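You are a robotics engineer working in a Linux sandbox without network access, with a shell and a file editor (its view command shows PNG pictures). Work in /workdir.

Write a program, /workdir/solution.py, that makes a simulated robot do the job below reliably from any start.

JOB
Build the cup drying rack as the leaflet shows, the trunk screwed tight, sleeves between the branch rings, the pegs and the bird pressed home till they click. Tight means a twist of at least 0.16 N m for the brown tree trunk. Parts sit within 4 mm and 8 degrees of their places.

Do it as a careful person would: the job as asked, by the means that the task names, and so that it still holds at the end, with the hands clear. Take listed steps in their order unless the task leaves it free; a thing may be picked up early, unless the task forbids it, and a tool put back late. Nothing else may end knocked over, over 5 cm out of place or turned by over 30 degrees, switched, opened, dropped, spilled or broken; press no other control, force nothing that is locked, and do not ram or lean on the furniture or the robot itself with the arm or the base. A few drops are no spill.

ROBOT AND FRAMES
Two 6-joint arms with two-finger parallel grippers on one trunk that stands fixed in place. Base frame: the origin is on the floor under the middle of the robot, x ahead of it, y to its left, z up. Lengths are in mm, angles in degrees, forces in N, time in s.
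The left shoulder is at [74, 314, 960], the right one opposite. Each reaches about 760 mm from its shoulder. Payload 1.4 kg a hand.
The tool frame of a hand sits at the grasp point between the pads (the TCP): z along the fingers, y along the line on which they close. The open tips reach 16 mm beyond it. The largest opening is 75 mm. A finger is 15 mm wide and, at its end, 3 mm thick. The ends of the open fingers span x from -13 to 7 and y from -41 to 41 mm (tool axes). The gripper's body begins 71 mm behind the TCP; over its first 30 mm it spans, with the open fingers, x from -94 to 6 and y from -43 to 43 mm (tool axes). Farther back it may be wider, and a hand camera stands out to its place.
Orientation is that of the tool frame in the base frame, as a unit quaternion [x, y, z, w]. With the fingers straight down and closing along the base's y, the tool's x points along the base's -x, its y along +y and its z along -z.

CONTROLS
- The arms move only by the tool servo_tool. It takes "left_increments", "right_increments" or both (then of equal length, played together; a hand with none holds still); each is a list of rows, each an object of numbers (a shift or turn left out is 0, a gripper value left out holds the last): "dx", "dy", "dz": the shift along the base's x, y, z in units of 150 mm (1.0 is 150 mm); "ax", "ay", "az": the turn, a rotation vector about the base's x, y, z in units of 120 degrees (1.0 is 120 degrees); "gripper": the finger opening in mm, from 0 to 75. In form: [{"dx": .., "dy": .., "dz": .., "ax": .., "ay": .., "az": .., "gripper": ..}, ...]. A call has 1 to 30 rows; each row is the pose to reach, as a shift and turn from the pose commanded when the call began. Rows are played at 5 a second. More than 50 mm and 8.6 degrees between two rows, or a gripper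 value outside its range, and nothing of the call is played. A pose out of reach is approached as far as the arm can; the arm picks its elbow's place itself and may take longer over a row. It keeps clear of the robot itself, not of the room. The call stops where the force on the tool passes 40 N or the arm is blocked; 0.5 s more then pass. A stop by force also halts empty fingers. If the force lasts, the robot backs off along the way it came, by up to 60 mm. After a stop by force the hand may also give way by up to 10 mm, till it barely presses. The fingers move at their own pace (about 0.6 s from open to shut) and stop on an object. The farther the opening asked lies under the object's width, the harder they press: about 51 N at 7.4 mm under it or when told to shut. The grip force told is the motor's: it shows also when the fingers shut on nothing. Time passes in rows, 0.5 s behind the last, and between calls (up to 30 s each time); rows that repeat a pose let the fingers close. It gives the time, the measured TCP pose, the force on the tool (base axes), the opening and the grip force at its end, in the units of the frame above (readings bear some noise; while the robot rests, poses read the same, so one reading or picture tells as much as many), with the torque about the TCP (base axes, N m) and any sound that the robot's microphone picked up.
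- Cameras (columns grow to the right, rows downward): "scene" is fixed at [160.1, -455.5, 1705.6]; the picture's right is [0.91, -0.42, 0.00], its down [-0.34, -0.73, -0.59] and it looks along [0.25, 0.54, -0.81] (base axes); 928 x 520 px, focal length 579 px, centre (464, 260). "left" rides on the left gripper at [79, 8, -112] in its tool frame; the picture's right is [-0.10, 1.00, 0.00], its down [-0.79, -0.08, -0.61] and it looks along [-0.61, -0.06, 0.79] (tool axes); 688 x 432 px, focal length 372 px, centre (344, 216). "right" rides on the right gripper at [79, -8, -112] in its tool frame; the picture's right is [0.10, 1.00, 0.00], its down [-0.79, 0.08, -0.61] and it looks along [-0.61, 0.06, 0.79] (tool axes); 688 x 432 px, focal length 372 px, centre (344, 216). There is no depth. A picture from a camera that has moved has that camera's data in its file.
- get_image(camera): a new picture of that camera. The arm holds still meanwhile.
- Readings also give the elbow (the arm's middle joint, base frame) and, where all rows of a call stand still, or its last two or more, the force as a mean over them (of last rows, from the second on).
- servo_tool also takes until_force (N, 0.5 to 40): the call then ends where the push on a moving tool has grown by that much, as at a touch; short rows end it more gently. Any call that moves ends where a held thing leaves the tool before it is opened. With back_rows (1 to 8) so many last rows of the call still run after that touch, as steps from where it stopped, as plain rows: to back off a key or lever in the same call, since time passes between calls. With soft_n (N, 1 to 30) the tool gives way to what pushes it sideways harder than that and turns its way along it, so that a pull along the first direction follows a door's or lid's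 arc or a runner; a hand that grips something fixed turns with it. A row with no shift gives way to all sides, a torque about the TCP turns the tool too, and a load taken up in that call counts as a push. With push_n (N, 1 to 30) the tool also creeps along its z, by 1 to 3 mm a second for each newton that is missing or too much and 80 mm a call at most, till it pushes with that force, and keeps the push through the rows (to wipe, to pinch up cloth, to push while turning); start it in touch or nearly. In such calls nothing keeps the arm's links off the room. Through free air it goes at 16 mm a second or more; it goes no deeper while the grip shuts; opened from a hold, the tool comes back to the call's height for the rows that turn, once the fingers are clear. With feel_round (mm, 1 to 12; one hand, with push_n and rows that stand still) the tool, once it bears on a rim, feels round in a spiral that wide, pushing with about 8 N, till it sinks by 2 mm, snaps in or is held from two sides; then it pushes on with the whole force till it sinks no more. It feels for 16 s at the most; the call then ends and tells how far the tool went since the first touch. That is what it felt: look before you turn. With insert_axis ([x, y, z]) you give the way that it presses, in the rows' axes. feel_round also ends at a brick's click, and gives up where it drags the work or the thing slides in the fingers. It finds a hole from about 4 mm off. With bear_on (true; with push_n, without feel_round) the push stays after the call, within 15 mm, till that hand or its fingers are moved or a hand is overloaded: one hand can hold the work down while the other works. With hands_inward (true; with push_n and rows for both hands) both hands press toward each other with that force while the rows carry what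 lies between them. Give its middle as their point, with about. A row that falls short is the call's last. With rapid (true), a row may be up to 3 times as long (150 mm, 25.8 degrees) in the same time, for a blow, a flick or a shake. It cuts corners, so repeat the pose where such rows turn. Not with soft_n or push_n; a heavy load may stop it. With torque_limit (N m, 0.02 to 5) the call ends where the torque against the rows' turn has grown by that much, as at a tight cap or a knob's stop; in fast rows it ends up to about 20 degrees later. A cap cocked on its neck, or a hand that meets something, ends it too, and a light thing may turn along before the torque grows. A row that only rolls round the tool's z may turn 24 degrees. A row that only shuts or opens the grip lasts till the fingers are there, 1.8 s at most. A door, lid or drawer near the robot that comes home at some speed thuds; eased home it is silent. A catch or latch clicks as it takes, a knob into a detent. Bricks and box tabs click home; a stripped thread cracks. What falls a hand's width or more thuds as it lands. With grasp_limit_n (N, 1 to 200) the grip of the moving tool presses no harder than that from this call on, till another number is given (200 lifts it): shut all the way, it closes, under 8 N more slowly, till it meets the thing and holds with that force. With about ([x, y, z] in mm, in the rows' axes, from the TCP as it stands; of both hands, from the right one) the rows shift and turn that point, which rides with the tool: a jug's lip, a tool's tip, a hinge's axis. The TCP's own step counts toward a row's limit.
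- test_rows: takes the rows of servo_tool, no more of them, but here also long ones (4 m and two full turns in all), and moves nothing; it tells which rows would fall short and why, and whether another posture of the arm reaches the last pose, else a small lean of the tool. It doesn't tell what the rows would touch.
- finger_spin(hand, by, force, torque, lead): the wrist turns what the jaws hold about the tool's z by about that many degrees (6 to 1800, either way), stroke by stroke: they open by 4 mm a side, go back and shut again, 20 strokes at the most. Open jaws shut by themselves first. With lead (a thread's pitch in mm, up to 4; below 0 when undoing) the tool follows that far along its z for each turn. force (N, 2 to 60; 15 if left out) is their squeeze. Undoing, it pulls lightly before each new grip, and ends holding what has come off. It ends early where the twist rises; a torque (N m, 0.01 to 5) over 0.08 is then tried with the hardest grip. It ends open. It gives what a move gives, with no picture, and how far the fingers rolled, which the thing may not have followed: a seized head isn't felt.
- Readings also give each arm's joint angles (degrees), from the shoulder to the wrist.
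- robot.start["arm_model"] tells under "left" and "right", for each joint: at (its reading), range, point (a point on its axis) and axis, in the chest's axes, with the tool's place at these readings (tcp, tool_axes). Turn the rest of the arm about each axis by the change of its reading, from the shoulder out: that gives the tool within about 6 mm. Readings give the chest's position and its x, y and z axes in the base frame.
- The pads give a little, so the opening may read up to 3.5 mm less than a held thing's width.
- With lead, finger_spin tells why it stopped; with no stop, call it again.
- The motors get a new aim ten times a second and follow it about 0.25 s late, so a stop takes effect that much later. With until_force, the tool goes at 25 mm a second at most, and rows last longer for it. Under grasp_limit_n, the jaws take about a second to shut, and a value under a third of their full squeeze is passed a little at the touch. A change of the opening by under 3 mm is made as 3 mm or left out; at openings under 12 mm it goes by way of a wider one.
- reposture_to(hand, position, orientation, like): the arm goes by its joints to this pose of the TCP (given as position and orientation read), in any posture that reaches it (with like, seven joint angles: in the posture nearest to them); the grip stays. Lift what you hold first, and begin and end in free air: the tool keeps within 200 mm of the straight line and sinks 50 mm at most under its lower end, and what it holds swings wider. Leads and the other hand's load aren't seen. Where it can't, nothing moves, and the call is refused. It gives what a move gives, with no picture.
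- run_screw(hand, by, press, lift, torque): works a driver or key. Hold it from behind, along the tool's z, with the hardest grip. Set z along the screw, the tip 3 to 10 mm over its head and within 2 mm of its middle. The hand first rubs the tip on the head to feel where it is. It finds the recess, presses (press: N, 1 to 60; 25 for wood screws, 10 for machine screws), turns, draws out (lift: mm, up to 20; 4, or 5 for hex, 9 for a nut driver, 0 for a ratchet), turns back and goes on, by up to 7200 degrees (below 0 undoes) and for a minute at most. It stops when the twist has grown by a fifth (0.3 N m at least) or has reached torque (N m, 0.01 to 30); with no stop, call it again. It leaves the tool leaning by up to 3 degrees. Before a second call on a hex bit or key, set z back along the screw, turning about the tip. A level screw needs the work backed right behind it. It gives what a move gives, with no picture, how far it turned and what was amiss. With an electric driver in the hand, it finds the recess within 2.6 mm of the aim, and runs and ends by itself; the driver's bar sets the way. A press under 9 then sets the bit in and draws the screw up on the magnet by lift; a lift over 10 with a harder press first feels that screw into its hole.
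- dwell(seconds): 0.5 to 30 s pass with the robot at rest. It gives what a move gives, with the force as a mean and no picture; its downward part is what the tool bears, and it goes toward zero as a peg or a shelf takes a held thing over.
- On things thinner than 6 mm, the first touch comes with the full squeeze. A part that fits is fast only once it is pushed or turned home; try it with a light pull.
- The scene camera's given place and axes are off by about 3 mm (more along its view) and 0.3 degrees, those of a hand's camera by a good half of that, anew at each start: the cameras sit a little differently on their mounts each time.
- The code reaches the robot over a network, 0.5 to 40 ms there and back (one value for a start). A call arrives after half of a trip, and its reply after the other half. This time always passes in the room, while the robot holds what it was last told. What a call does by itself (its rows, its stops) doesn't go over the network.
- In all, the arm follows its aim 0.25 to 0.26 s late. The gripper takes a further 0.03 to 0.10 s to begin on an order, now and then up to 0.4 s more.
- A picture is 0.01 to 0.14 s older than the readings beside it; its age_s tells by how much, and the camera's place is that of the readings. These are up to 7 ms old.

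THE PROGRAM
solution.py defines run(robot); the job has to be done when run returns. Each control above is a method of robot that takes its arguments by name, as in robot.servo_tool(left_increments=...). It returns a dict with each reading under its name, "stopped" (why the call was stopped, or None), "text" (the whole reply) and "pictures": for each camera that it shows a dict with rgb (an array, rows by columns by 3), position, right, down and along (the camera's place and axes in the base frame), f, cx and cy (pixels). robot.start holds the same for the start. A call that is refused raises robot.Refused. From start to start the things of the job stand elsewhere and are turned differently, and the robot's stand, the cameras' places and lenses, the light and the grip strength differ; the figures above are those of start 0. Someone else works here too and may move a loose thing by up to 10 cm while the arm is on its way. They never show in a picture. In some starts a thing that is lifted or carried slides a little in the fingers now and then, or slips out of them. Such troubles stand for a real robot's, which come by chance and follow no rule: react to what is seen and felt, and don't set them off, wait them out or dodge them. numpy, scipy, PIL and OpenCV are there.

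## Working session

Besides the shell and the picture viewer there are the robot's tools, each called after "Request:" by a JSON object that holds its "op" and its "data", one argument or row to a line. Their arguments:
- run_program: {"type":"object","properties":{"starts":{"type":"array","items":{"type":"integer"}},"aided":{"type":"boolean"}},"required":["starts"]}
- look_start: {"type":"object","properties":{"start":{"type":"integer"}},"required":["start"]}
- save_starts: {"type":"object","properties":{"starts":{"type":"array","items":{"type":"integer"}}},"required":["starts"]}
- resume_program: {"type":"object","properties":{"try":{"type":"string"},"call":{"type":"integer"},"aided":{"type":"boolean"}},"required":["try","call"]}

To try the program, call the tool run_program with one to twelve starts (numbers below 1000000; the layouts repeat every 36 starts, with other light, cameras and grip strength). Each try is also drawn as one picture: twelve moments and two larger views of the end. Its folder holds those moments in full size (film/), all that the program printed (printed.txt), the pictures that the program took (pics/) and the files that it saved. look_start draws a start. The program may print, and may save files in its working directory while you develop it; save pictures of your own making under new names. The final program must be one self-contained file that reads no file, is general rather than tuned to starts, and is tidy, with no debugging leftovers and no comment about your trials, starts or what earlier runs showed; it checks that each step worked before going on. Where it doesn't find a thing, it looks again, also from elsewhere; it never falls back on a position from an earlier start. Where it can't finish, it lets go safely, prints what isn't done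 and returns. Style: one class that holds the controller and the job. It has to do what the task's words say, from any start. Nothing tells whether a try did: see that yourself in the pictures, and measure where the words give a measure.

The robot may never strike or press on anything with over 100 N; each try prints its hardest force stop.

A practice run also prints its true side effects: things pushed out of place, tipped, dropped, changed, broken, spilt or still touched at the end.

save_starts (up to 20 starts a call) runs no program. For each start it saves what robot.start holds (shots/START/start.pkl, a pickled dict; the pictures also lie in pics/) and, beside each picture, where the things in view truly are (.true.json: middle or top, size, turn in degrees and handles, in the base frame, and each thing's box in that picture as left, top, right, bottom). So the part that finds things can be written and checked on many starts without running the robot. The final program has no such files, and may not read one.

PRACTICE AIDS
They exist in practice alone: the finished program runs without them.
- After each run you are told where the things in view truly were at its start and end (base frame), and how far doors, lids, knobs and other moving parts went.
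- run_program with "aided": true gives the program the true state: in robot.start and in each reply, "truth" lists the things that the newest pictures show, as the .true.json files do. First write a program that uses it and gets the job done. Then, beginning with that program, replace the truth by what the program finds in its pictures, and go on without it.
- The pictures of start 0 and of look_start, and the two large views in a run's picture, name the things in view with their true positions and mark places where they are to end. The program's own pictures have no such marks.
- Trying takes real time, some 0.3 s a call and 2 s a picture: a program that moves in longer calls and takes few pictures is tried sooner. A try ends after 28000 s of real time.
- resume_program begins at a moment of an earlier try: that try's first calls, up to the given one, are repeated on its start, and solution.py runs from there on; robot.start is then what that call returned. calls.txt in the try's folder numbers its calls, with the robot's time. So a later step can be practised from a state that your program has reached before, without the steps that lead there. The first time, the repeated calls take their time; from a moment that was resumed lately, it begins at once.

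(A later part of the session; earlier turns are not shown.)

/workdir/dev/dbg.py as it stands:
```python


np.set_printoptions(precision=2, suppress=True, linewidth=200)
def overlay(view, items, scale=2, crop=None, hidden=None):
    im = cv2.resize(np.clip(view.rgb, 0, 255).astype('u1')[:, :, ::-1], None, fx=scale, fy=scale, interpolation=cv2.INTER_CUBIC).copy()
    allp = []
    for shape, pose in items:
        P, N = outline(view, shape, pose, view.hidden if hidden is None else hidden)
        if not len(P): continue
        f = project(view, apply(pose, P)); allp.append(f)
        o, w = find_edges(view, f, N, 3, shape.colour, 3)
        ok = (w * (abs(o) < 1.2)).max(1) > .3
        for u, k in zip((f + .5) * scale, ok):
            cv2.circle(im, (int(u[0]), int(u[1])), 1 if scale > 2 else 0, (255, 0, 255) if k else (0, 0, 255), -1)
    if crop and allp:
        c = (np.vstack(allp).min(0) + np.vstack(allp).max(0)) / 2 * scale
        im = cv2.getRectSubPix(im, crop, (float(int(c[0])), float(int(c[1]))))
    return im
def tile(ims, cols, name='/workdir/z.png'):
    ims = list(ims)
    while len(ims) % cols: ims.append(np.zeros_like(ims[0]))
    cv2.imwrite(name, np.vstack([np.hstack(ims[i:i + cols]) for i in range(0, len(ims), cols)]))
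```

```bash
cd /workdir; ls; ls dev; wc -l dev/*.py; cat dev/mk.sh; cat dev/core.py
```

```text
dev
m1.png
m2.png
montage.py
pics
runs
shots
solution.py
start0
z.png
L.py
a1.py
a2.py
a3.py
core.py
core0.py
dbg.py
e1.py
e10.py
e11.py
e12.py
e13.py
e14.py
e15.py
e16.py
e17.py
e18.py
e2.py
e20.py
e3.py
e4.py
e5.py
e6.py
e7.py
e8.py
e9.py
geo.py
harness.py
kit.py
lay.py
lib0.py
load.py
mk.sh
ml.py
mont.py
p1.py
res5.pkl
shapefit.py
shapes.py
t1.py
t2.py
t3.py
t4.py
t5.py
t6.py
t7.py
t8.py
t9.py
vis.py
x1.py
     7 dev/L.py
    17 dev/a1.py
    76 dev/a2.py
    36 dev/a3.py
   724 dev/core.py
   174 dev/core0.py
    22 dev/dbg.py
    17 dev/e1.py
    23 dev/e10.py
    14 dev/e11.py
    12 dev/e12.py
    15 dev/e13.py
    29 dev/e14.py
    36 dev/e15.py
    29 dev/e16.py
    29 dev/e17.py
    15 dev/e18.py
    47 dev/e2.py
    11 dev/e20.py
    15 dev/e3.py
    34 dev/e4.py
    20 dev/e5.py
    21 dev/e6.py
    20 dev/e7.py
    26 dev/e8.py
    20 dev/e9.py
   150 dev/geo.py
    38 dev/harness.py
    53 dev/kit.py
    13 dev/lay.py
    72 dev/lib0.py
     7 dev/load.py
     9 dev/ml.py
     9 dev/mont.py
    45 dev/p1.py
    41 dev/shapefit.py
   142 dev/shapes.py
    18 dev/t1.py
    12 dev/t2.py
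     4 dev/t3.py
    14 dev/t4.py
    30 dev/t5.py
     4 dev/t6.py
    17 dev/t7.py
    19 dev/t8.py
    25 dev/t9.py
   247 dev/vis.py
    88 dev/x1.py
  2546 total
#!/bin/bash
# mk.sh [folder call [stop]]
cd /workdir; cat dev/geo.py dev/shapes.py dev/vis.py dev/kit.py dev/core.py dev/dbg.py dev/harness.py > solution.py
if [ -n "$2" ]; then echo "
def run(robot):
    B = restore(robot, '$1', $2); B.stop = ${3:-99}; guarded(B, B.build)" >> solution.py
else echo "
def run(robot):
    B = RackBuilder(Counted(robot)); B.stop = ${1:-99}; guarded(B, B.build)" >> solution.py; fi
python3 -c "exec(open('/workdir/solution.py').read())"


class RackBuilder:
    """Controller and job. Poses are 4 x 4 matrices; a step that fails raises RuntimeError and is tried anew."""

    def __init__(self, robot):
        self.robot = robot
        self.arms = {hand: SimpleNamespace(offset=np.zeros(6), lag=FRICTION_LAG.copy(), fine=FRICTION_LAG.copy(),
                                           synced=np.ones(6, bool)) for hand in HANDS}
        self.read(robot.start)
        for hand, arm in self.arms.items():
            picture = robot.start["pictures"][hand]
            camera = shift(*picture["position"])
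            axes = np.column_stack([picture[axis] for axis in ("right", "down", "along")])
            camera[:3, :3] = Rotation.from_matrix(axes).as_matrix()
            arm.mount = inv(forward(hand, arm.read)) @ camera
            arm.aim = arm.read.copy()
        self.base, self.base_doubt = None, None
        self.trays, self.far = {}, 900.0
        self.loose, self.seated, self.held = [], [], None
        self.active, self.clicked = None, False

    # ------------------------------------------------------------ moving

    def read(self, reply):
        self.reply = reply
        for hand, arm in self.arms.items():
            pose = shift(*reply[hand + "_position"])
            pose[:3, :3] = Rotation.from_quat(reply[hand + "_orientation"]).as_matrix()
            arm.read, arm.width = inverse(hand, pose), reply[hand + "_width"]
        news = " ".join([line for line in reply["text"].split("\n") if not line.startswith(("clock", "left_", "right_", "chest", "left joints", "right joints"))]) #dbg
        if news and reply is not self.robot.start: self.note("NEWS", news) #dbg

    def joints(self, hand):
        return self.arms[hand].read + self.arms[hand].offset

    def tool(self, hand):
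        return forward(hand, self.joints(hand))

    def send(self, hand, aims, grip=None):
        """Plays aims for the joints as rows."""
        arm = self.arms[hand]
        start, poses = forward(hand, arm.aim), forward(hand, np.clip(aims, JOINT_LOW + 0.3, JOINT_HIGH - 0.3))
        steps = np.hstack([(poses[:, :3, 3] - start[:3, 3]) / 150, to_vector(poses @ inv(start))[:, 3:] / 120])
        fingers = {} if grip is None else {"gripper": float(grip)}
        rows = [dict(zip(("dx", "dy", "dz", "ax", "ay", "az"), map(float, step)), **fingers) for step in steps]
        self.read(self.robot.servo_tool(**{hand + "_increments": rows}))
        arm.aim = inverse(hand, poses[-1])
        self.clicked |= any(sound in self.reply["text"] for sound in ("snap", "click"))
        if self.reply["stopped"] or "out of reach" in self.reply["text"]:
            arm.aim = arm.read + np.clip(arm.aim - arm.read, -arm.lag, arm.lag)
            arm.synced[:] = False
            raise RuntimeError(f"the {hand} arm stopped short ({self.reply['stopped'] or 'out of reach'})")

    def follow(self, hand, path, pace=25.0, grip=None, wait=0, free=True):
        """Leads the joints along a path; each aim runs ahead of its joint by the lag that friction causes.

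        pace is the longest step in mm, and wait the number of rows given to the fingers first. From a move through
        free air the lags are learnt.
        """
        arm = self.arms[hand]
        path = np.vstack([arm.read, np.atleast_2d(path) - arm.offset])
        if joint_room(path[1:]).min() < 0:
            raise RuntimeError(f"a pose is out of the {hand} arm's reach")
        aims, way, anchor = [arm.aim] * (1 + wait), np.zeros(6), arm.read
        slack = np.clip(arm.aim - arm.read, -arm.lag, arm.lag) * 0.6
        for first, last in zip(path, path[1:]):
            moving = np.abs(last - anchor) > 0.06
            way, anchor = np.where(moving, np.sign(last - anchor), way), np.where(moving, last, anchor)
            slack = np.where(way != 0, way * arm.lag, slack)
            for aim in stepped(hand, first, last, pace, min(6.5, pace / 3)) + slack:
                aims += list(stepped(hand, aims[-1], np.clip(aim, JOINT_LOW + 0.3, JOINT_HIGH - 0.3), 42, 7.5))
        aims, before = aims[1:] + aims[-1:] * 2, arm.read
        for k in range(0, len(aims), 30):
            self.send(hand, aims[k:k + 30], grip)
        if free:
            moved = (np.abs(arm.read - before) > 0.4) & (way != 0)
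            error = arm.read + way * arm.lag - arm.aim
            arm.lag -= 0.12 * np.clip(error * way, -1, 1) * (moved & arm.synced)
            arm.aim = arm.aim + error * moved * np.where(arm.synced, 0.25, 1.0)
            arm.synced |= moved

    def glide(self, hand, pose, pace=10.0, **options):
        """Moves the tool in a straight line."""
        now = self.tool(hand)
        count = 1 + int(norm(pose[:3, 3] - now[:3, 3]) / 20)
        self.follow(hand, inverse(hand, between(now, pose, np.arange(1, count + 1) / count)), pace, **options)

    def rise(self, hand, height, **options):
        """Moves the tool straight up, as far as the arm reaches."""
        heights = np.linspace(0, height, 8)
        room = joint_room(inverse(hand, shift(z=heights) @ self.tool(hand)))
        self.glide(hand, shift(z=heights[max(0, np.argmax(np.append(room, 0) < 2) - 1)]) @ self.tool(hand), **options)

    def fingers(self, hand, width):
        self.send(hand, [self.arms[hand].aim] * 4, width)

    def press(self, hand, force, point):
        """Pushes down with a point of the tool."""
        arm = self.arms[hand]
        aim = arm.read + yield_under(hand, self.joints(hand), point, -force * Z) + 1.5 * SHOULDER_ONLY
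        self.send(hand, np.vstack([stepped(hand, arm.aim, aim, 14, 2.5, least=3), aim, aim]))

    def ease(self, hand):
        """Takes the load off the arm."""
        arm = self.arms[hand]
        for _ in range(2):
            if np.any(np.abs(arm.aim - arm.read) > 0.6 * arm.lag):
                self.send(hand, stepped(hand, arm.aim, arm.read, 20, 3, least=3))

    # ------------------------------------------------------------ keeping clear

    def obstacles(self, but=None):
        points = [apply(part.pose, part.kind.shape.points) for part in self.loose if part is not but]
        points += [apply(self.base @ part.seat, part.kind.shape.points) for part in self.seated if part is not but]
        return np.vstack([np.empty((0, 3)), *points])

    def clearance(self, hand, poses, width, points):
        """Distance of the hand, at each of many poses, from points, the table, the robot's stand and the leaflet."""
        corners = apply(poses, np.vstack([box((-94, 8), (-43, 43), (-66, -101)), CAMERA_AT[hand]]))
        x, y, z = np.moveaxis(corners, -1, 0)
        stand = np.minimum(np.hypot(np.maximum(x - STAND_FRONT, 0), np.maximum(z - STAND_TOP, 0)),
                           np.hypot(x - ARM_FOOT[hand][0], y - ARM_FOOT[hand][1]) - 70)
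        gaps = np.minimum(np.minimum(stand, self.far + 0.4 * (z - TABLE) - x), z - BASE_TOP)
        gaps = np.minimum(gaps[:, :-1].min(1), gaps[:, -1] - 22)
        for k, pose in enumerate(poses):
            seen = apply(inv(pose), points)
            seen = seen[(np.abs(seen - (0, 0, -130)) < (145, 100, 185)).all(1)]
            gaps[k] = min(gaps[k], hand_distance(hand, width, seen).min(initial=40))
        return gaps

    def margin(self, hand, poses, width, points, lifts=(0.0,), up=0.0):
        """How safe each of many poses is, in mm of clearance; nearness to a joint's limit counts likewise."""
        flat = poses.reshape(-1, 4, 4)
        margins = np.minimum(*(joint_room(inverse(hand, shift(z=z) @ flat)) for z in (0.0, up))) / 2.5
        for z in lifts:
            live = margins > 0
            if live.any():
                margins[live] = np.minimum(margins[live], self.clearance(hand, shift(z=z) @ flat[live], width, points))
        return margins.reshape(poses.shape[:-2])

    def travel(self, hand, pose, grip=None):
        """Goes to a pose by the way that keeps best clear of everything; the other arm makes room first."""
        if self.active != hand:
            self.active = hand
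            self.park(HANDS[1 - HANDS.index(hand)])
        self.follow(hand, self.route(hand, pose, grip), 30.0, grip)

    def park(self, hand):
        side = 1 if hand == "left" else -1
        pose = shift(300, side * 440, 1000) @ hand_down(side * 25, 5)
        if norm(self.tool(hand)[:3, 3] - pose[:3, 3]) > 20:
            self.follow(hand, self.route(hand, pose), 30.0)

    def route(self, hand, pose, grip=None):
        ends = np.array([self.joints(hand), inverse(hand, pose)])
        ways = [ends]
        for height, pull in ((30, 0), (60, 0), (60, 60), (110, 0), (110, 70), (170, 0), (170, 90), (230, 70), (230, 150)):
            vias = np.array([raised(hand, joints, height, pull) for joints in ends])
            ways += [np.vstack([ends[0], via, ends[1]]) for via in (vias, vias[0], vias[1]) if joint_room(via).min() > 2]
        points, width = self.obstacles()[::3], max(self.arms[hand].width, grip or 0)
        load = np.array([[0.0, 0.0, 16.0]])
        if self.held and self.held.hand == hand:
            load = np.vstack([load, apply(self.held.grasp, self.held.kind.shape.points[::6])])
        tree, best = cKDTree(np.vstack([points, [0, 0, 0]])), (np.inf, None)
        for way in ways:
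            joints = np.vstack([stepped(hand, first, last, 16, 5) for first, last in zip(way, way[1:])])
            if len(joints) >= best[0]:
                continue
            poses = forward(hand, joints)
            carried = apply(poses, load)
            gaps = np.minimum(tree.query(carried, distance_upper_bound=40)[0], carried[..., 2] - BASE_TOP).min(1)
            gaps = np.minimum(gaps, self.clearance(hand, poses, width, points))
            cost = len(joints) + (np.maximum(32 - gaps, 0) ** 3).sum() / 150
            if cost < best[0]:
                best = cost, way[1:]
                worst = gaps.min(), gaps[2:-3].min(initial=99) #dbg
        if worst[1] < 15: self.note("route", len(best[1]), "gap %.0f %.0f" % worst) #dbg
        return best[1]

    # ------------------------------------------------------------ seeing

    def look(self, hand):
        arm, tool = self.arms[hand], self.tool(hand)
        view = make_view(self.robot.get_image(camera=hand)["pictures"][hand], tool @ arm.mount)
        view.hand, view.read, view.tool = hand, arm.read, tool
        view.hidden = paint(view, hand_solids(arm.width), tool, 5)
        self.keep(view) #dbg
        return view

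    def look_at(self, hand, target, height, aside=0.0):
        """Takes a picture of a place from about that height, from a direction that lies aside of the arm's own."""
        out = target[:2] - ARM_FOOT[hand][:2]
        yaw, tilt, z, back = np.meshgrid(np.degrees(np.arctan2(out[1], out[0])) + aside * np.linspace(1, 0, 4),
                                         np.arange(0, 36, 5.0), height + np.array([0, 30, 60]), (0, 40, -40))
        behind = apply(hand_down(0, tilt), self.arms[hand].mount[:3, 3])
        reach = (z + behind[..., 2] - target[2]) * np.tan(np.radians(tilt + 27)) + behind[..., 0] + back
        poses = shift(target[0], target[1], z) @ turn(2, yaw) @ shift(-reach) @ hand_down(0, tilt)
        wish = tilt / 10 + np.abs(yaw - yaw.flat[0]) / 12 + (z - height) / 25 + np.abs(back) / 15
        margins = self.margin(hand, poses, 75, self.obstacles()[::3])
        gaps = self.clearance(hand, poses.reshape(-1, 4, 4), 75, self.obstacles()[::9]).reshape(yaw.shape)
        best = np.argmax(5 * np.minimum(margins, 3) + 0.5 * np.minimum(gaps, 25) - wish)
        self.travel(hand, poses.reshape(-1, 4, 4)[best], grip=75)
        return self.look(hand)

    def cover(self, view, parts, grow=4):
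        """What the hand and some seated parts hide."""
        hidden = view.hidden.copy()
        for part in parts:
            hidden |= paint(view, part.kind.standing.solids, self.base @ part.seat, grow)
        return hidden

    def search_base(self, view):
        """The base anywhere in a picture: its rough place, and its fit if that is sound."""
        xs, ys = np.arange(120, 760, 6.0), np.arange(-330, 380, 6.0)
        chart = top_down(view, 1.5 * likeness(view.rgb, "lawn") - 0.5, BASE_TOP, xs, ys)
        covered, rough = best_rectangle(chart, xs, ys, BASE_HALF - 3, np.arange(0, 180, 6))
        if covered < 0.1:
            return None, None
        rough, fits = shift(z=BASE_TOP) @ rough, []
        for flip in (0, 180):
            for along in (0, -14, 14):
                pose = rough @ shift(along) @ turn(2, flip)
                hidden = view.hidden.copy()
                for part in self.seated:
                    hidden |= paint(view, part.kind.standing.solids, pose @ part.seat, 8)
                found = fit(view, BASE_EDGE, pose, spread((10, 10, 16), 4), hidden, draws=4000)
                found = fit(view, BASE, found.pose, summed(2 * found.doubt, spread(3, 1.2)), hidden, draws=3000)
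                fits.append(fit(view, BASE, found.pose, spread(2, 1), hidden))
        best = max(fits, key=lambda found: found.share)
        self.note("search base %.2f %d" % (best.share, best.count), to_vector(best.pose)); self.show(view, [(BASE, best.pose)]) #dbg
        return rough, best if best.share > 0.8 and best.count > 120 else None

    def find_base(self, hand):
< truncated lines 355-587 >
...:
            self.search(sort, self.trays[hand][:3, 3])
        plans = [(*self.plan_grasp(part, step), part) for part in self.loose if part.kind is sort]
        if not plans:
            raise RuntimeError(f"no {sort.name} was found")
        grasp, worth, part = max(plans, key=lambda plan: plan[1])
        self.note("take", sort.name, part.pose[:3, 3].round(), "worth %.1f tilt %.0f" % (worth, 180 - lean_of(grasp)), inverse(hand, part.pose @ grasp).round()) #dbg
        self.travel(hand, shift(z=40) @ part.pose @ grasp, grip=sort.thick + sort.gap)
        view = self.look(hand)
        found = fit(view, sort.standing, part.pose, spread((4, 4, 1.2), (0.6, 0.6, min(4, sort.period / 30))), draws=3000)
        self.note("  seen %.2f/%d" % (found.share, found.count), to_vector(inv(part.pose) @ found.pose).round(1)); self.show(view, [(sort.standing, found.pose)]) #dbg
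        if found.share < 0.65 or found.count < 30:
            self.loose = [other for other in self.loose if other is not part]
            self.search(sort, part.pose[:3, 3])
            raise RuntimeError(f"the {sort.name} was not where it had been")
        part.pose = found.pose
        self.glide(hand, shift(z=12) @ part.pose @ grasp)
        self.glide(hand, part.pose @ grasp, 5)
        tool = self.tool(hand)
        self.fingers(hand, 0)
        self.note("  grip %.1f" % arm.width, "off", to_vector(inv(part.pose @ grasp) @ tool).round(1), "moved", to_vector(inv(tool) @ self.tool(hand))[:3].round(1)) #dbg
        if not sort.thick - 4 < arm.width < sort.thick + 2.5:
            self.fingers(hand, sort.thick + sort.gap)
            self.rise(hand, 45)
            raise RuntimeError(f"the fingers missed the {sort.name}")
        self.loose = [other for other in self.loose if other is not part]
        self.held = SimpleNamespace(kind=sort, hand=hand, grasp=inv(tool) @ part.pose, origin=part.pose, share=0.0)
        self.held.grasp[1, 3] -= apply(self.held.grasp, sort.pinch * Z)[1]
        self.held.doubt = summed(found.doubt, spread((0.5, 1.5, 0.5), (1.2, 0.5, 1.5), inv(self.held.grasp)))
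        self.rise(hand, 18, pace=5)
        self.rise(hand, 22)
        self.see_held(self.look(hand))
        self.note("  lifted", self.text2); self.show(self.view, self.items2) #dbg

    def see_held(self, view):
        """Measures anew how the part lies in the fingers; it may have slid between the pads. Gives what it hides."""
        held, shape = self.held, self.held.kind.shape
        if self.arms[held.hand].width < held.kind.thick - 4.5:
            raise RuntimeError(f"the {held.kind.name} slipped out")
        pads, pose = inv(held.grasp), view.tool @ held.grasp
        found = fit(view, shape, pose, held.doubt)
        slid = fit(view, shape, pose, spread((4, 0.7, 4), (0.7, 5, 1), pads), draws=4000)
        slid = fit(view, shape, slid.pose, spread((1.2, 0.5, 1.2), (0.5, 1.5, 1), pads))
        self.text2 = "held %.2f/%d wide %.2f/%d" % (found.share, found.count, slid.share, slid.count) #dbg
        if slid.share > found.share + 0.06 and slid.count > 0.8 * found.count:
            found = slid
            self.text2 += " SLID" #dbg
        self.text2 += " by %s sw %.1f" % (to_vector(inv(pose) @ found.pose).round(1), found.swell); self.items2 = [(shape, found.pose)]; self.view = view #dbg
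        if found.share > 0.4:
            held.grasp = inv(view.tool) @ found.pose
            held.doubt = summed(found.doubt, spread(0.1, 0.1, pads))
        return paint(view, shape.solids, view.tool @ held.grasp, 3)

    # ------------------------------------------------------------ putting it in

    def watch(self, entry, play=1.0):
        """Sees the held part and the rack in one picture; gives the part's pose on the base, or None."""
        view = self.look(self.held.hand)
        sure = self.see_rack(view, self.see_held(view), play, stack=entry == TRUNK_TOP)
        pose = inv(self.base) @ view.tool @ self.held.grasp
        self.note("    at", pose[:3, 3].round(1), "lean %.1f" % lean_of(pose), self.text2, self.text); self.show(view, self.items + self.items2) #dbg
        return pose if sure else None

    def landing(self, goal):
        """Where the held part would come down if only the shoulder moved.

        Gives the miss in x, y and yaw, the steps of the wrist that mend it, and the shoulder's step.
        """
        hand, grasp = self.held.hand, self.held.grasp
        pose, slopes = self.tool(hand) @ grasp, jacobian(hand, self.joints(hand), grasp[:3, 3])
        way = np.append(goal[:3, 3] - pose[:3, 3], to_vector(goal @ inv(pose))[5])
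        steps = np.linalg.solve(slopes[[0, 1, 2, 5]][:, [1, 3, 4, 5]], way)
        miss = np.append(way[:2] - slopes[:2, 1] * way[2] / slopes[2, 1], way[3])
        return miss, np.append(np.zeros(3), steps[1:]), steps[0]

    def resting_aim(self, hand):
        """Aims under which no joint is about to slip."""
        arm = self.arms[hand]
        return arm.read + 0.25 * np.clip(arm.aim - arm.read, -arm.lag, arm.lag)

    def line_up(self, goal, tolerance):
        """Nudges the wrist till the part would come down on the goal; gives how far it moved the part."""
        hand, arm, moved = self.held.hand, self.arms[self.held.hand], None
        twist = {5: 6.0, 180: 0.7}.get(self.held.kind.period, 2.0)
        for count in range(9):
            miss, steps, _ = self.landing(goal)
            moved = norm(miss[:2]) if moved is None else moved
            if norm(miss[:2]) < tolerance + 0.04 * count and abs(miss[2]) < twist or count == 8:
                self.note("      lined up in", count, miss.round(1), "from %.1f" % moved) #dbg
                break
            slopes = jacobian(hand, self.joints(hand), self.held.grasp[:3, 3])
            effect = np.abs(steps) * np.hypot(norm(slopes[:2], axis=0) / tolerance, slopes[5] / twist)
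            use = effect >= min(0.6, effect.max())
            target = np.where(use, arm.read + steps, self.resting_aim(hand))
            # A joint at rest sticks, so it backs off and comes in again, always from the same side.
            back, final = target - use * (arm.lag + 0.7), target + use * arm.fine
            self.send(hand, [*stepped(hand, arm.aim, back, 40, 7), back, final - 0.7 * use, final - 0.35 * use, final])
            arm.fine += 0.25 * np.clip(target - arm.read, -1, 1) * use
        return moved

    def enter(self, step):
        """Brings the held part over its place and lowers it till it has gone in."""
        sort, place, entry, seat = step
        hand, arm = sort.hand, self.arms[sort.hand]
        spins = turn(2, np.arange(0, 360, sort.period))
        margins = self.seat_margins(*step, spins @ inv(self.held.grasp))
        strain = np.abs(inverse(hand, self.base @ shift(*place, entry) @ spins @ inv(self.held.grasp))[:, 4:]).sum(-1)
        worth = np.minimum(margins, 4) + 0.15 * np.minimum(margins, 10) - 0.006 * strain
        goal = shift(*place, entry) @ spins[worth.argmax()]
        self.note("  enter margin %.1f" % margins[worth.argmax()], inverse(hand, self.base @ goal @ inv(self.held.grasp)).round()) #dbg

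        def over(height):
            return self.base @ shift(z=height) @ goal @ inv(self.held.grasp)

        self.set_base(self.base)
        self.travel(hand, over(28))
        if self.watch(entry, 3) is None:
            raise RuntimeError("the base was not where it had been")
        for attempt, aside in enumerate([(0, 0)] * 2 + [(1.2, 0), (-1.2, 0), (2.4, 0), (-2.4, 0), (0, 1.3), (0, -1.3), (3.6, 0), (-3.6, 0)]):
            self.glide(hand, over(14))
            self.glide(hand, over(5.5), 4)
            heading = turn(2, yaw_of(self.tool(hand)))
            for _ in range(3):
                self.watch(entry, 1.5)
                target = shift(*apply(heading, (*aside, 0))) @ self.base @ goal
                if self.line_up(target, 0.55) < 2.5:
                    break
            rest, drop = self.resting_aim(hand), self.landing(target)[2]
            dips = [0, 1.0, *np.linspace(1.2, 2.5 + drop, 6), 2.5 + drop]
            self.send(hand, rest + np.outer(dips, SHOULDER_ONLY))
            self.note("      dropped", (inv(self.base) @ self.tool(hand) @ self.held.grasp)[:3, 3].round(1)) #dbg
            self.press(hand, 3, self.held.grasp[:3, 3])
            pose = self.watch(entry, 2)
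            if pose is not None and pose[2, 3] < entry - 3.2 and norm(pose[:2, 3] - place) < 5:
                self.note("  IN", sort.name, "attempt", attempt, "bias", (heading[:3, :3].T @ self.base[:3, :3] @ (pose[:3, 3] - (*place, entry))).round(1)) #dbg
                return goal
            self.note("  MISS", sort.name, attempt) #dbg
            self.ease(hand)
        raise RuntimeError(f"the {sort.name} would not go in")

    def push_home(self, step, goal):
        """Takes the part, which has gone in, the rest of the way."""
        sort, place, entry, seat = step
        hand, grasp = sort.hand, self.held.grasp
        if sort.snaps:
            for force in (9, 16, 23, 30):
                if not self.clicked:
                    self.press(hand, force, grasp[:3, 3])
                    self.note("    pressed", force, (inv(self.base) @ self.tool(hand) @ grasp)[:3, 3].round(1)) #dbg
        elif entry == TRUNK_TOP:
            levels = np.arange(entry - 12, seat + 0.5, -2.0)
            poses = self.base @ shift(z=levels - entry) @ goal @ inv(grasp)
            clear = self.clearance(hand, poses, sort.thick + 9, self.obstacles()) > 2.5
            self.ease(hand)
            self.glide(hand, poses[max(0, np.argmin(np.append(clear, False)) - 1)], 6, free=False)
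            self.note("    lowered to", (inv(self.base) @ self.tool(hand) @ grasp)[:3, 3].round(1), "want", levels[max(0, np.argmin(np.append(clear, False)) - 1)], self.reply[hand + "_ft_force"]) #dbg
        else:
            self.press(hand, 5, grasp[:3, 3])
        self.ease(hand)

    def let_go(self, step):
        sort, place, entry, seat = step
        hand = sort.hand
        pose = inv(self.base) @ self.tool(hand) @ self.held.grasp
        self.fingers(hand, sort.thick + (sort.gap if sort is TRUNK else 9))
        self.held = None
        self.seated.append(SimpleNamespace(kind=sort, seat=shift(*place, seat) @ turn(2, yaw_of(pose))))

    def check_seat(self, step):
        """Looks whether the part that was put in last sits as it should."""
        sort, place, entry, seat = step
        part = self.seated[-1]
        view = self.look(sort.hand)
        self.seated.pop()
        self.see_rack(view, paint(view, sort.standing.solids, self.base @ part.seat, 8), 2, stack=entry == TRUNK_TOP)
        self.seated.append(part)
        found = fit(view, sort.standing, self.base @ part.seat, spread((0.5, 0.5, 3), (1, 1, min(4, sort.period / 20))), draws=3000)
        pose = inv(self.base) @ found.pose
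        self.note("  CHECK", sort.name, "%.2f/%d" % (found.share, found.count), (pose[:3, 3] - (*place, seat)).round(1), "lean %.1f yaw %.1f" % (lean_of(pose), wrap(yaw_of(pose), sort.period)), "click", self.clicked, self.text); self.show(view, self.items + [(sort.standing, found.pose)]) #dbg
        part.seat = shift(*place, seat) @ turn(2, yaw_of(pose))

    def screw_trunk(self):
        """Turns the trunk down in strokes till the twist has risen and the pads slip."""
        hand, arm, trunk = TRUNK.hand, self.arms[TRUNK.hand], self.seated[0]
        tilt, yaw = np.meshgrid((25.0, 30.0, 35.0, 40.0), np.arange(170, -100, -6.0), indexing="ij")
        holds = shift(z=125) @ hand_down(yaw, tilt)
        margins = self.margin(hand, shift(*apply(self.base, (*STUD, 3))) @ holds, 45, self.obstacles(trunk))
        worst = np.lib.stride_tricks.sliding_window_view(margins, 21, axis=1).min(-1)
        row, first = np.unravel_index(np.argmax(np.minimum(worst, 14) - tilt[:, :1] / 5), worst.shape)
        holds = holds[row, first:first + 21][margins[row, first:first + 21] > 2]
        self.note("screw", tilt[row, 0], yaw[row, first], len(holds), worst[row, first]) #dbg

        def stroke(order, sink=0.0, **options):
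            place = shift(*(self.base @ trunk.seat)[:3, 3] - sink * Z)
            self.follow(hand, inverse(hand, place @ holds[order]), 25, **options)
            return self.reply[hand + "_moment"][2]

        trunk.seat = shift(*STUD, 6)
        ahead, back, tight = np.arange(len(holds)), np.arange(len(holds))[::-1], 0
        now = np.argmin(np.abs(wrap(yaw_of(holds) - yaw_of(self.tool(hand)))))
        stroke(ahead[now:])
        stroke(back)
        idle = stroke(ahead)
        for _ in range(40):
            stroke(back, grip=45, wait=3)
            view = self.look(hand)
            self.see_rack(view, play=4)
            found = fit(view, TRUNK.shape, self.base @ trunk.seat, spread((2, 2, 1), (0.3, 0.3, 0)))
            pose = inv(self.base) @ found.pose
            if found.share < 0.5:
                raise RuntimeError("the trunk is not on its stud")
            trunk.seat = shift(*STUD, np.clip(pose[2, 3], 0, 7))
            if norm(pose[:2, 3] - STUD) > 2.5:
                self.base = self.base @ shift(*(pose[:2, 3] - STUD))
            self.show(view, self.items + [(TRUNK.shape, found.pose)]) if _ % 6 == 0 else 0 #dbg
            if tight >= 2:
                trunk.seat = shift(*STUD, 0)
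                return
            twist = stroke(ahead, 1.2, grip=0, wait=4, free=False) - idle
            self.note("  stroke %.2f" % found.share, pose[:3, 3].round(1), "twist %.2f w %.1f" % (twist, arm.width), self.text) #dbg
            tight = tight + 1 if twist > 0.18 and pose[2, 3] < 3 else 0
        raise RuntimeError("the trunk did not come tight")

    def install(self, step):
        sort = step[0]
        self.take(step)
        self.clicked = False
        goal = self.enter(step)
        self.push_home(step, goal)
        self.let_go(step)
        if sort is TRUNK:
            self.screw_trunk()
            self.glide(sort.hand, self.tool(sort.hand) @ shift(z=-45))
            self.rise(sort.hand, 30)
            self.find_base(sort.hand)
        else:
            self.rise(sort.hand, 32 if step[2] < TRUNK_TOP else 45)
            self.check_seat(step)

    # ------------------------------------------------------------ the job

    def prepare(self):
        self.calibrate()
        for hand in ("right", "left"):
            self.survey(hand)
        self.far = max(tray[0, 3] for tray in self.trays.values()) + 165
        self.note("FOUND", len(self.loose), [(p.kind.name[:3], *p.pose[:2, 3].round().astype(int).tolist(), round(float(p.worth), 2)) for p in self.loose]); self.checkpoint("surveyed") #dbg
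        self.bring_base()

    def build(self):
        if not self.trays:
            self.prepare()
        while len(self.seated) < min(len(LEAFLET), self.stop):
            self.checkpoint("step %d" % len(self.seated)) #dbg
            self.install(LEAFLET[len(self.seated)])
        self.checkpoint("end") #dbg
        for hand in HANDS:
            self.park(hand)
```

```bash
cd /workdir; sed -n 222,462p dev/core.py
```

```text
            for along in (0, -14, 14):
                pose = rough @ shift(along) @ turn(2, flip)
                hidden = view.hidden.copy()
                for part in self.seated:
                    hidden |= paint(view, part.kind.standing.solids, pose @ part.seat, 8)
                found = fit(view, BASE_EDGE, pose, spread((10, 10, 16), 4), hidden, draws=4000)
                found = fit(view, BASE, found.pose, summed(2 * found.doubt, spread(3, 1.2)), hidden, draws=3000)
                fits.append(fit(view, BASE, found.pose, spread(2, 1), hidden))
        best = max(fits, key=lambda found: found.share)
        self.note("search base %.2f %d" % (best.share, best.count), to_vector(best.pose)); self.show(view, [(BASE, best.pose)]) #dbg
        return rough, best if best.share > 0.8 and best.count > 120 else None

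    def find_base(self, hand):
        """Looks for the base, from one side after another, and notes where it stands."""
        middle = np.array([430.0, 20.0, BASE_TOP])
        target = middle if self.base is None else self.base[:3, 3]
        for aside in (0, 0, 35, -35, 20, -20):
            view = self.look_at(hand, target, 985 if self.base is None or self.seated else 940, aside)
            rough, found = self.search_base(view)
            if found:
                self.set_base(found.pose)
                return view, found
            target = middle if rough is None else rough[:3, 3]
        raise RuntimeError("the base was not found")

    def set_base(self, pose):
        self.base, self.base_doubt = shift(*pose[:2, 3], BASE_TOP) @ turn(2, yaw_of(pose)), None

    def see_rack(self, view, load=0, play=1.0, stack=False):
        """Refines the base's pose from its marks and, if asked, from what stands on the stud; play is how far it may have slid."""
        camera = inv(self.base) @ view.pose
        doubt = spread(2.5, 0.7, camera) if self.base_doubt is None else summed(self.base_doubt, spread(0.3, 0.08, camera))
        doubt = summed(doubt, spread((play, play, 0), (0, 0, 0.5 * play)))
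        found = fit(view, BASE, self.base, doubt, self.cover(view, self.seated) | load)
        sure = found.share > 0.7 and found.count > 30
        text = "base %.2f/%d" % (found.share, found.count); before = self.base; items = [(BASE, found.pose)] #dbg
        if sure:
            self.base, doubt = found.pose, found.doubt
        pile = [part for part in self.seated if norm(part.seat[:2, 3] - STUD) < 5] if stack else []
        for part in pile:
            others = [other for other in pile if other.seat[2, 3] > part.seat[2, 3] + 5]
            found = fit(view, posed(part.kind.shape, part.seat), self.base, summed(doubt, spread(0.15, 0.1, part.seat)),
                        self.cover(view, others, 2) | load)
            text += " %s %.2f/%d" % (part.kind.name[:3], found.share, found.count); items.append((part.kind.shape, found.pose @ part.seat)) #dbg
            if found.share > 0.6 and found.count > 25:
                self.base, doubt, sure = found.pose, found.doubt, True
        self.base_doubt = doubt
        self.text = text + " by %s" % to_vector(inv(before) @ self.base).round(1); self.items = items #dbg
        return sure

    def calibrate(self):
        """Finds each arm's joint offsets from several pictures of the base."""
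        sights = []
        for hand in ("left", "right"):
            view, found = self.find_base(hand)
            for aside, tilt, back, height in ((50, 0, 70, 150), (-40, 0, 90, 130), (0, 20, 60, 160), (0, -10, 60, 100), (None,) * 4):
                if found.share > 0.8 and found.count > 60:
                    sights.append((hand, view.read, inv(view.pose) @ found.pose))
                    shifts = self.solve_offsets(sights)
                if aside is None:
                    break
                out = self.base[:3, 3] - ARM_FOOT[hand]
                pose = (shift(*self.base[:3, 3]) @ turn(2, aside + np.degrees(np.arctan2(out[1], out[0])))
                        @ shift(-back, 0, height) @ hand_down(0, tilt))
                poses = shift(*np.outer(-out[:2] / norm(out[:2]), np.arange(0, 160, 10))) @ pose
                room = joint_room(inverse(hand, poses))
                self.travel(hand, poses[np.argmax(np.minimum(room, 4))])
                view = self.look(hand)
                found = fit(view, BASE, self.base, spread(6, 1.6, inv(self.base) @ view.pose), draws=3000)
                self.note("calib %.2f %d" % (found.share, found.count)) if found.share < .9 else 0 #dbg
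        for hand, own in zip(HANDS, shifts):
            self.arms[hand].mount = shift(*own) @ self.arms[hand].mount

    def solve_offsets(self, sights):
        """Joint offsets and the base's pose that explain all sights of it; gives the shifts of the cameras."""
        def misfit(values):
            base, own = shift(*values[:3]) @ turn(2, values[3]), dict(zip(HANDS, values[4:].reshape(2, 9)))
            errors = [own[hand] / (0.7, 0.8, 1.0, 2.0, 1.5, 2.0, 1.2, 1.2, 1.2) for hand in HANDS] + [[values[2] - BASE_TOP]]
            for hand, joints, seen in sights:
                camera = forward(hand, joints + own[hand][:6]) @ shift(*own[hand][6:]) @ self.arms[hand].mount
                errors.append(to_vector(seen @ inv(base) @ camera) / (1, 1, 1, 0.2, 0.2, 0.2))
            return np.concatenate(errors)

        start = np.concatenate([self.base[:3, 3], [yaw_of(self.base)], np.zeros(18)])
        result = least_squares(misfit, start, loss="soft_l1", f_scale=1.5)
        self.set_base(shift(*result.x[:3]) @ turn(2, result.x[3]))
        for hand, own in zip(HANDS, result.x[4:].reshape(2, 9)):
            self.arms[hand].offset = own[:6]
        if len(sights) > 8: self.note("offsets", result.x[4:].round(1), "rms", result.fun[19:].reshape(-1, 6).std(0).round(1)) #dbg
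        return result.x[4:].reshape(2, 9)[:, 6:]

    def survey(self, hand):
        """Finds a hand's tray and the parts in it."""
        side, (colour, half) = 1 if hand == "left" else -1, TRAYS[hand]
        xs, ys = np.arange(170, 780, 4.0), side * 300 + np.arange(-340, 340, 4.0)
        target, chart = np.array([self.base[0, 3], self.base[1, 3] + side * 290, TRAY_FLOOR]), 0
        kinds = list({id(step[0]): step[0] for step in LEAFLET if step[0].hand == hand}.values())
        for k, (aside, across) in enumerate(((0, 0), (0, 70), (0, -70), (30, 0), (-30, 0), (20, 90), (-20, -90))):
            view = self.look_at(hand, target + side * across * Y, 965, aside)
            chart = chart + top_down(view, likeness(view.rgb, colour) - 0.05, TRAY_FLOOR + 4, xs, ys)
            covered, self.trays[hand] = best_rectangle(np.clip(chart, -0.1, 1), xs, ys, half, np.arange(-16, 16.1, 2))
            target = self.trays[hand][:3, 3] + TRAY_FLOOR * Z
            self.note("tray %.2f" % covered, to_vector(self.trays[hand])[[0, 1, 5]]) #dbg
            for sort in kinds:
                self.spot(view, sort, lambda place: norm(place[:2] - target[:2]) < 260)
            self.show(view, [(p.kind.standing, p.pose) for p in self.loose]) #dbg
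            if k >= 2 and not any(map(self.missing, kinds)):
                break

    def missing(self, sort):
        """How many parts of a sort are still to be found."""
        return sum(step[0] is sort for step in LEAFLET) - sum(part.kind is sort for part in self.loose + self.seated)

    def spot(self, view, sort, wanted):
        """Adds the standing parts of a sort that a picture shows to the loose ones, or betters their poses."""
        step = {5: 5, 90: 10, 180: 9, 360: 45}[sort.period]
        yaws = np.arange(-18, 19, step) + 90 if sort is HOOP else np.arange(0, sort.period, step)
        fits = [fit(view, sort.standing, pose, spread((4, 4, 1), (0.7, 0.7, step / 2)))
                for pose in proposals(view, sort.standing, shift(z=sort.floor) @ turn(2, yaws), wanted, 10)]
        taken = self.cover(view, self.seated, 0)
        for found in sorted(fits, key=lambda found: -found.share ** 3 * found.count):
            whole = len(outline(view, sort.standing, found.pose, None, 10000)[0])
            body, worth = paint(view, sort.standing.solids, found.pose), found.share ** 3 * found.count / max(whole, 1)
            if found.share < 0.8 or found.count < max(25, 0.55 * whole) or (body & taken).sum() > 0.4 * body.sum():
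                continue
            taken |= body
            rivals = [part for part in self.loose if norm(part.pose[:2, 3] - found.pose[:2, 3]) < 21]
            if not rivals and not self.missing(sort):
                rivals = sorted((part for part in self.loose if part.kind is sort), key=lambda part: part.worth)[:1]
                if not rivals:
                    return
            if all(part.worth < worth for part in rivals) and (self.missing(sort) or any(part.kind is sort for part in rivals)):
                self.loose = [part for part in self.loose if not any(part is rival for rival in rivals)]
                self.loose.append(SimpleNamespace(kind=sort, pose=upright(found.pose), worth=worth))

    def search(self, sort, near):
        """Looks for a part round a place, then all over the table."""
        side = 1 if sort.hand == "left" else -1
        tray, base = self.trays[sort.hand][:3, 3], self.base[:3, 3]
        for place, aside in ((near, 0), (near + 60 * Y, 30), (near - 60 * Y, -30), (tray + side * 60 * Y, 0), ((tray + base) / 2, 0), (base, 0)):
            view = self.look_at(sort.hand, np.append(place[:2], TRAY_FLOOR), 940, aside)
            self.spot(view, sort, lambda place: 170 < place[0] < self.far + 30 and abs(place[1]) < 640)
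            self.show(view, [(p.kind.standing, p.pose) for p in self.loose]) #dbg
            if not self.missing(sort):
                return

    # ------------------------------------------------------------ the base

    def work_place(self):
        """Where the base can be turned between the trays, and how it must stand for both arms to reach all of it."""
        middles = [tray[0, 3] for tray in self.trays.values()]
        spots = shift(np.clip(400, min(middles) - 80, max(middles)), np.arange(-200, 260, 2.0), BASE_TOP)
        gaps = np.min([norm(np.maximum(np.abs((inv(self.trays[hand]) @ spots)[:, :2, 3]) - TRAYS[hand][1], 0), axis=1)
                       for hand in HANDS], axis=0) - 157
        spot = spots[np.argmax(np.minimum(gaps, 20) - 0.01 * np.abs(spots[:, 1, 3] - 30))]
        self.note("gap", gaps.max()) #dbg
        bearings = [np.degrees(np.arctan2(*(spot[:2, 3] - ARM_FOOT[hand][:2])[::-1])) for hand in HANDS]
        return spot @ turn(2, np.mean(bearings) + 45)

    def bring_base(self):
        goal = self.work_place()
        for _ in range(8):
            self.find_base(self.active)
            away, angle = goal[:3, 3] - self.base[:3, 3], wrap(yaw_of(goal) - yaw_of(self.base))
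            self.note("base off", away, angle) #dbg
            if norm(away) < 12 and abs(angle) < 7:
                return
            shifts = np.linspace(0, 1, 2 + int(norm(away) / 15)) if norm(away) > 5 else np.zeros(1)
            turns = np.linspace(0, angle, 2 + int(abs(angle) / 8))[1:] if abs(angle) > 3 else np.zeros(0)
            way = shift(*np.outer(away, shifts)) @ self.base
            self.haul(np.concatenate([way, way[-1] @ turn(2, turns)]))
        raise RuntimeError("the base could not be brought within reach")

    def haul(self, way):
        """Spreads the fingers in the well and slides the base along as much of a way as one grip allows."""
        yaw, tilt = (grid.ravel() for grid in np.meshgrid(np.arange(0, 360, 12.0), (5.0, 15.0, 25.0, 35.0)))
        holds, points, plans = shift(*WELL, -5) @ hand_down(yaw, tilt) @ shift(z=-10), self.obstacles()[::3], []
        for hand in HANDS:
            margins = np.full((len(way), len(holds)), -1.0)
            margins[0] = self.margin(hand, way[0] @ holds, 32, points, lifts=(0, 40), up=50)
            for k in range(1, len(way)):
                live = margins[k - 1] > 4
                margins[k, live] = np.minimum(margins[k - 1, live], self.margin(hand, way[k] @ holds[live], 32, points, up=40))
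            steps = (margins > 4).sum(0)
            worth = steps + np.minimum(margins[steps - 1, np.arange(len(holds))], 12) / 6 - tilt / 30 + (hand == self.active)
            plans.append((worth.max(), hand, holds[worth.argmax()], steps[worth.argmax()]))
        _, hand, hold, steps = max(plans, key=lambda plan: plan[0])
        self.note("haul", hand, steps, "of", len(way), "tilt %.0f" % (180 - lean_of(hold))) #dbg
        if steps < 2:
            raise RuntimeError("the base's well is out of reach")
        self.travel(hand, shift(z=45) @ self.base @ hold, grip=12)
        if not self.see_rack(self.look(hand), play=3) or norm(self.base[:2, 3] - way[0][:2, 3]) > 12:
            return
        self.glide(hand, shift(z=15) @ self.base @ hold)
        self.glide(hand, self.base @ hold, 5)
        self.fingers(hand, 50)
        if self.arms[hand].width < 40:
            path, drift = [], self.tool(hand) @ inv(way[0] @ hold)
            for before, pose in zip(way, way[1:steps]):
                move = to_vector(inv(before) @ pose)
                move = np.append(pose[:3, 3] - before[:3, 3], 85 * np.radians(move[5]))
                move /= norm(move)
                joints = inverse(hand, shift(z=drift[2, 3] * 0) @ pose @ hold)
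                path.append(joints + yield_under(hand, joints, inv(hold)[:3, 3], 3.5 * move[:3] - 2 * Z, 0.33 * move[3]))
            self.follow(hand, path, 14, free=False)
            self.ease(hand)
            self.set_base(self.tool(hand) @ inv(hold))
            self.note("hauled, off by", to_vector(inv(way[steps - 1]) @ self.tool(hand) @ inv(hold)).round(1)) #dbg
        self.fingers(hand, 12)
        self.rise(hand, 45)

    # ------------------------------------------------------------ taking a part

    def seat_margins(self, sort, place, entry, seat, grasps):
        """The margin of each grasp of a part over its place, for the way in and for letting go."""
        poses = self.base @ shift(*place, max(seat, entry - 30)) @ grasps
        return self.margin(sort.hand, poses, sort.thick + 9, self.obstacles(), lifts=(0, 15, 35), up=entry + 25 - max(seat, entry - 30))

    def plan_grasp(self, part, step):
        """The hand's pose on a part, in the part's frame, that suits both its tray and its place, and its worth."""
        sort = part.kind
        least, best, most = sort.tilts
        tilt, yaw = np.meshgrid(np.arange(least, most + 1, 5.0), np.arange(0, 360, 5.0), indexing="ij")
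        grasps = shift(z=sort.pinch) @ hand_down(yaw, tilt) @ shift(z=-sort.depth)
        own = sort.shape.points[norm(sort.shape.points[:, :2], axis=1) > sort.thick / 2 + 4.5]
        if sort.sides:
            fits = np.isin(yaw, sort.sides)
        else:
            fits = hand_distance(sort.hand, sort.thick, apply(inv(grasps), own)).min(-1, initial=9) > 2
        worths = []
        for frame in (part.pose, self.base):
            margins = np.full(yaw.shape, -50.0)
            if frame is part.pose:
                margins[fits] = self.margin(sort.hand, frame @ grasps[fits], sort.thick + sort.gap, self.obstacles(part), lifts=(0, 20, 45), up=45)
            else:
                margins[fits] = self.seat_margins(*step, grasps[fits])
            strain = np.abs(inverse(sort.hand, frame @ (grasps if frame is part.pose else shift(*step[1], step[2]) @ grasps))[..., 4:]).sum(-1)
            worths.append((np.minimum(margins, 4) + 0.15 * np.minimum(margins, 10) - 0.006 * strain).reshape(len(tilt), -1, sort.period // 5))
        total = worths[0] + worths[1].max(1, keepdims=True) - 0.05 * np.abs(tilt - best).reshape(worths[0].shape)
        return grasps.reshape(-1, 4, 4)[total.argmax()], total.max()
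```

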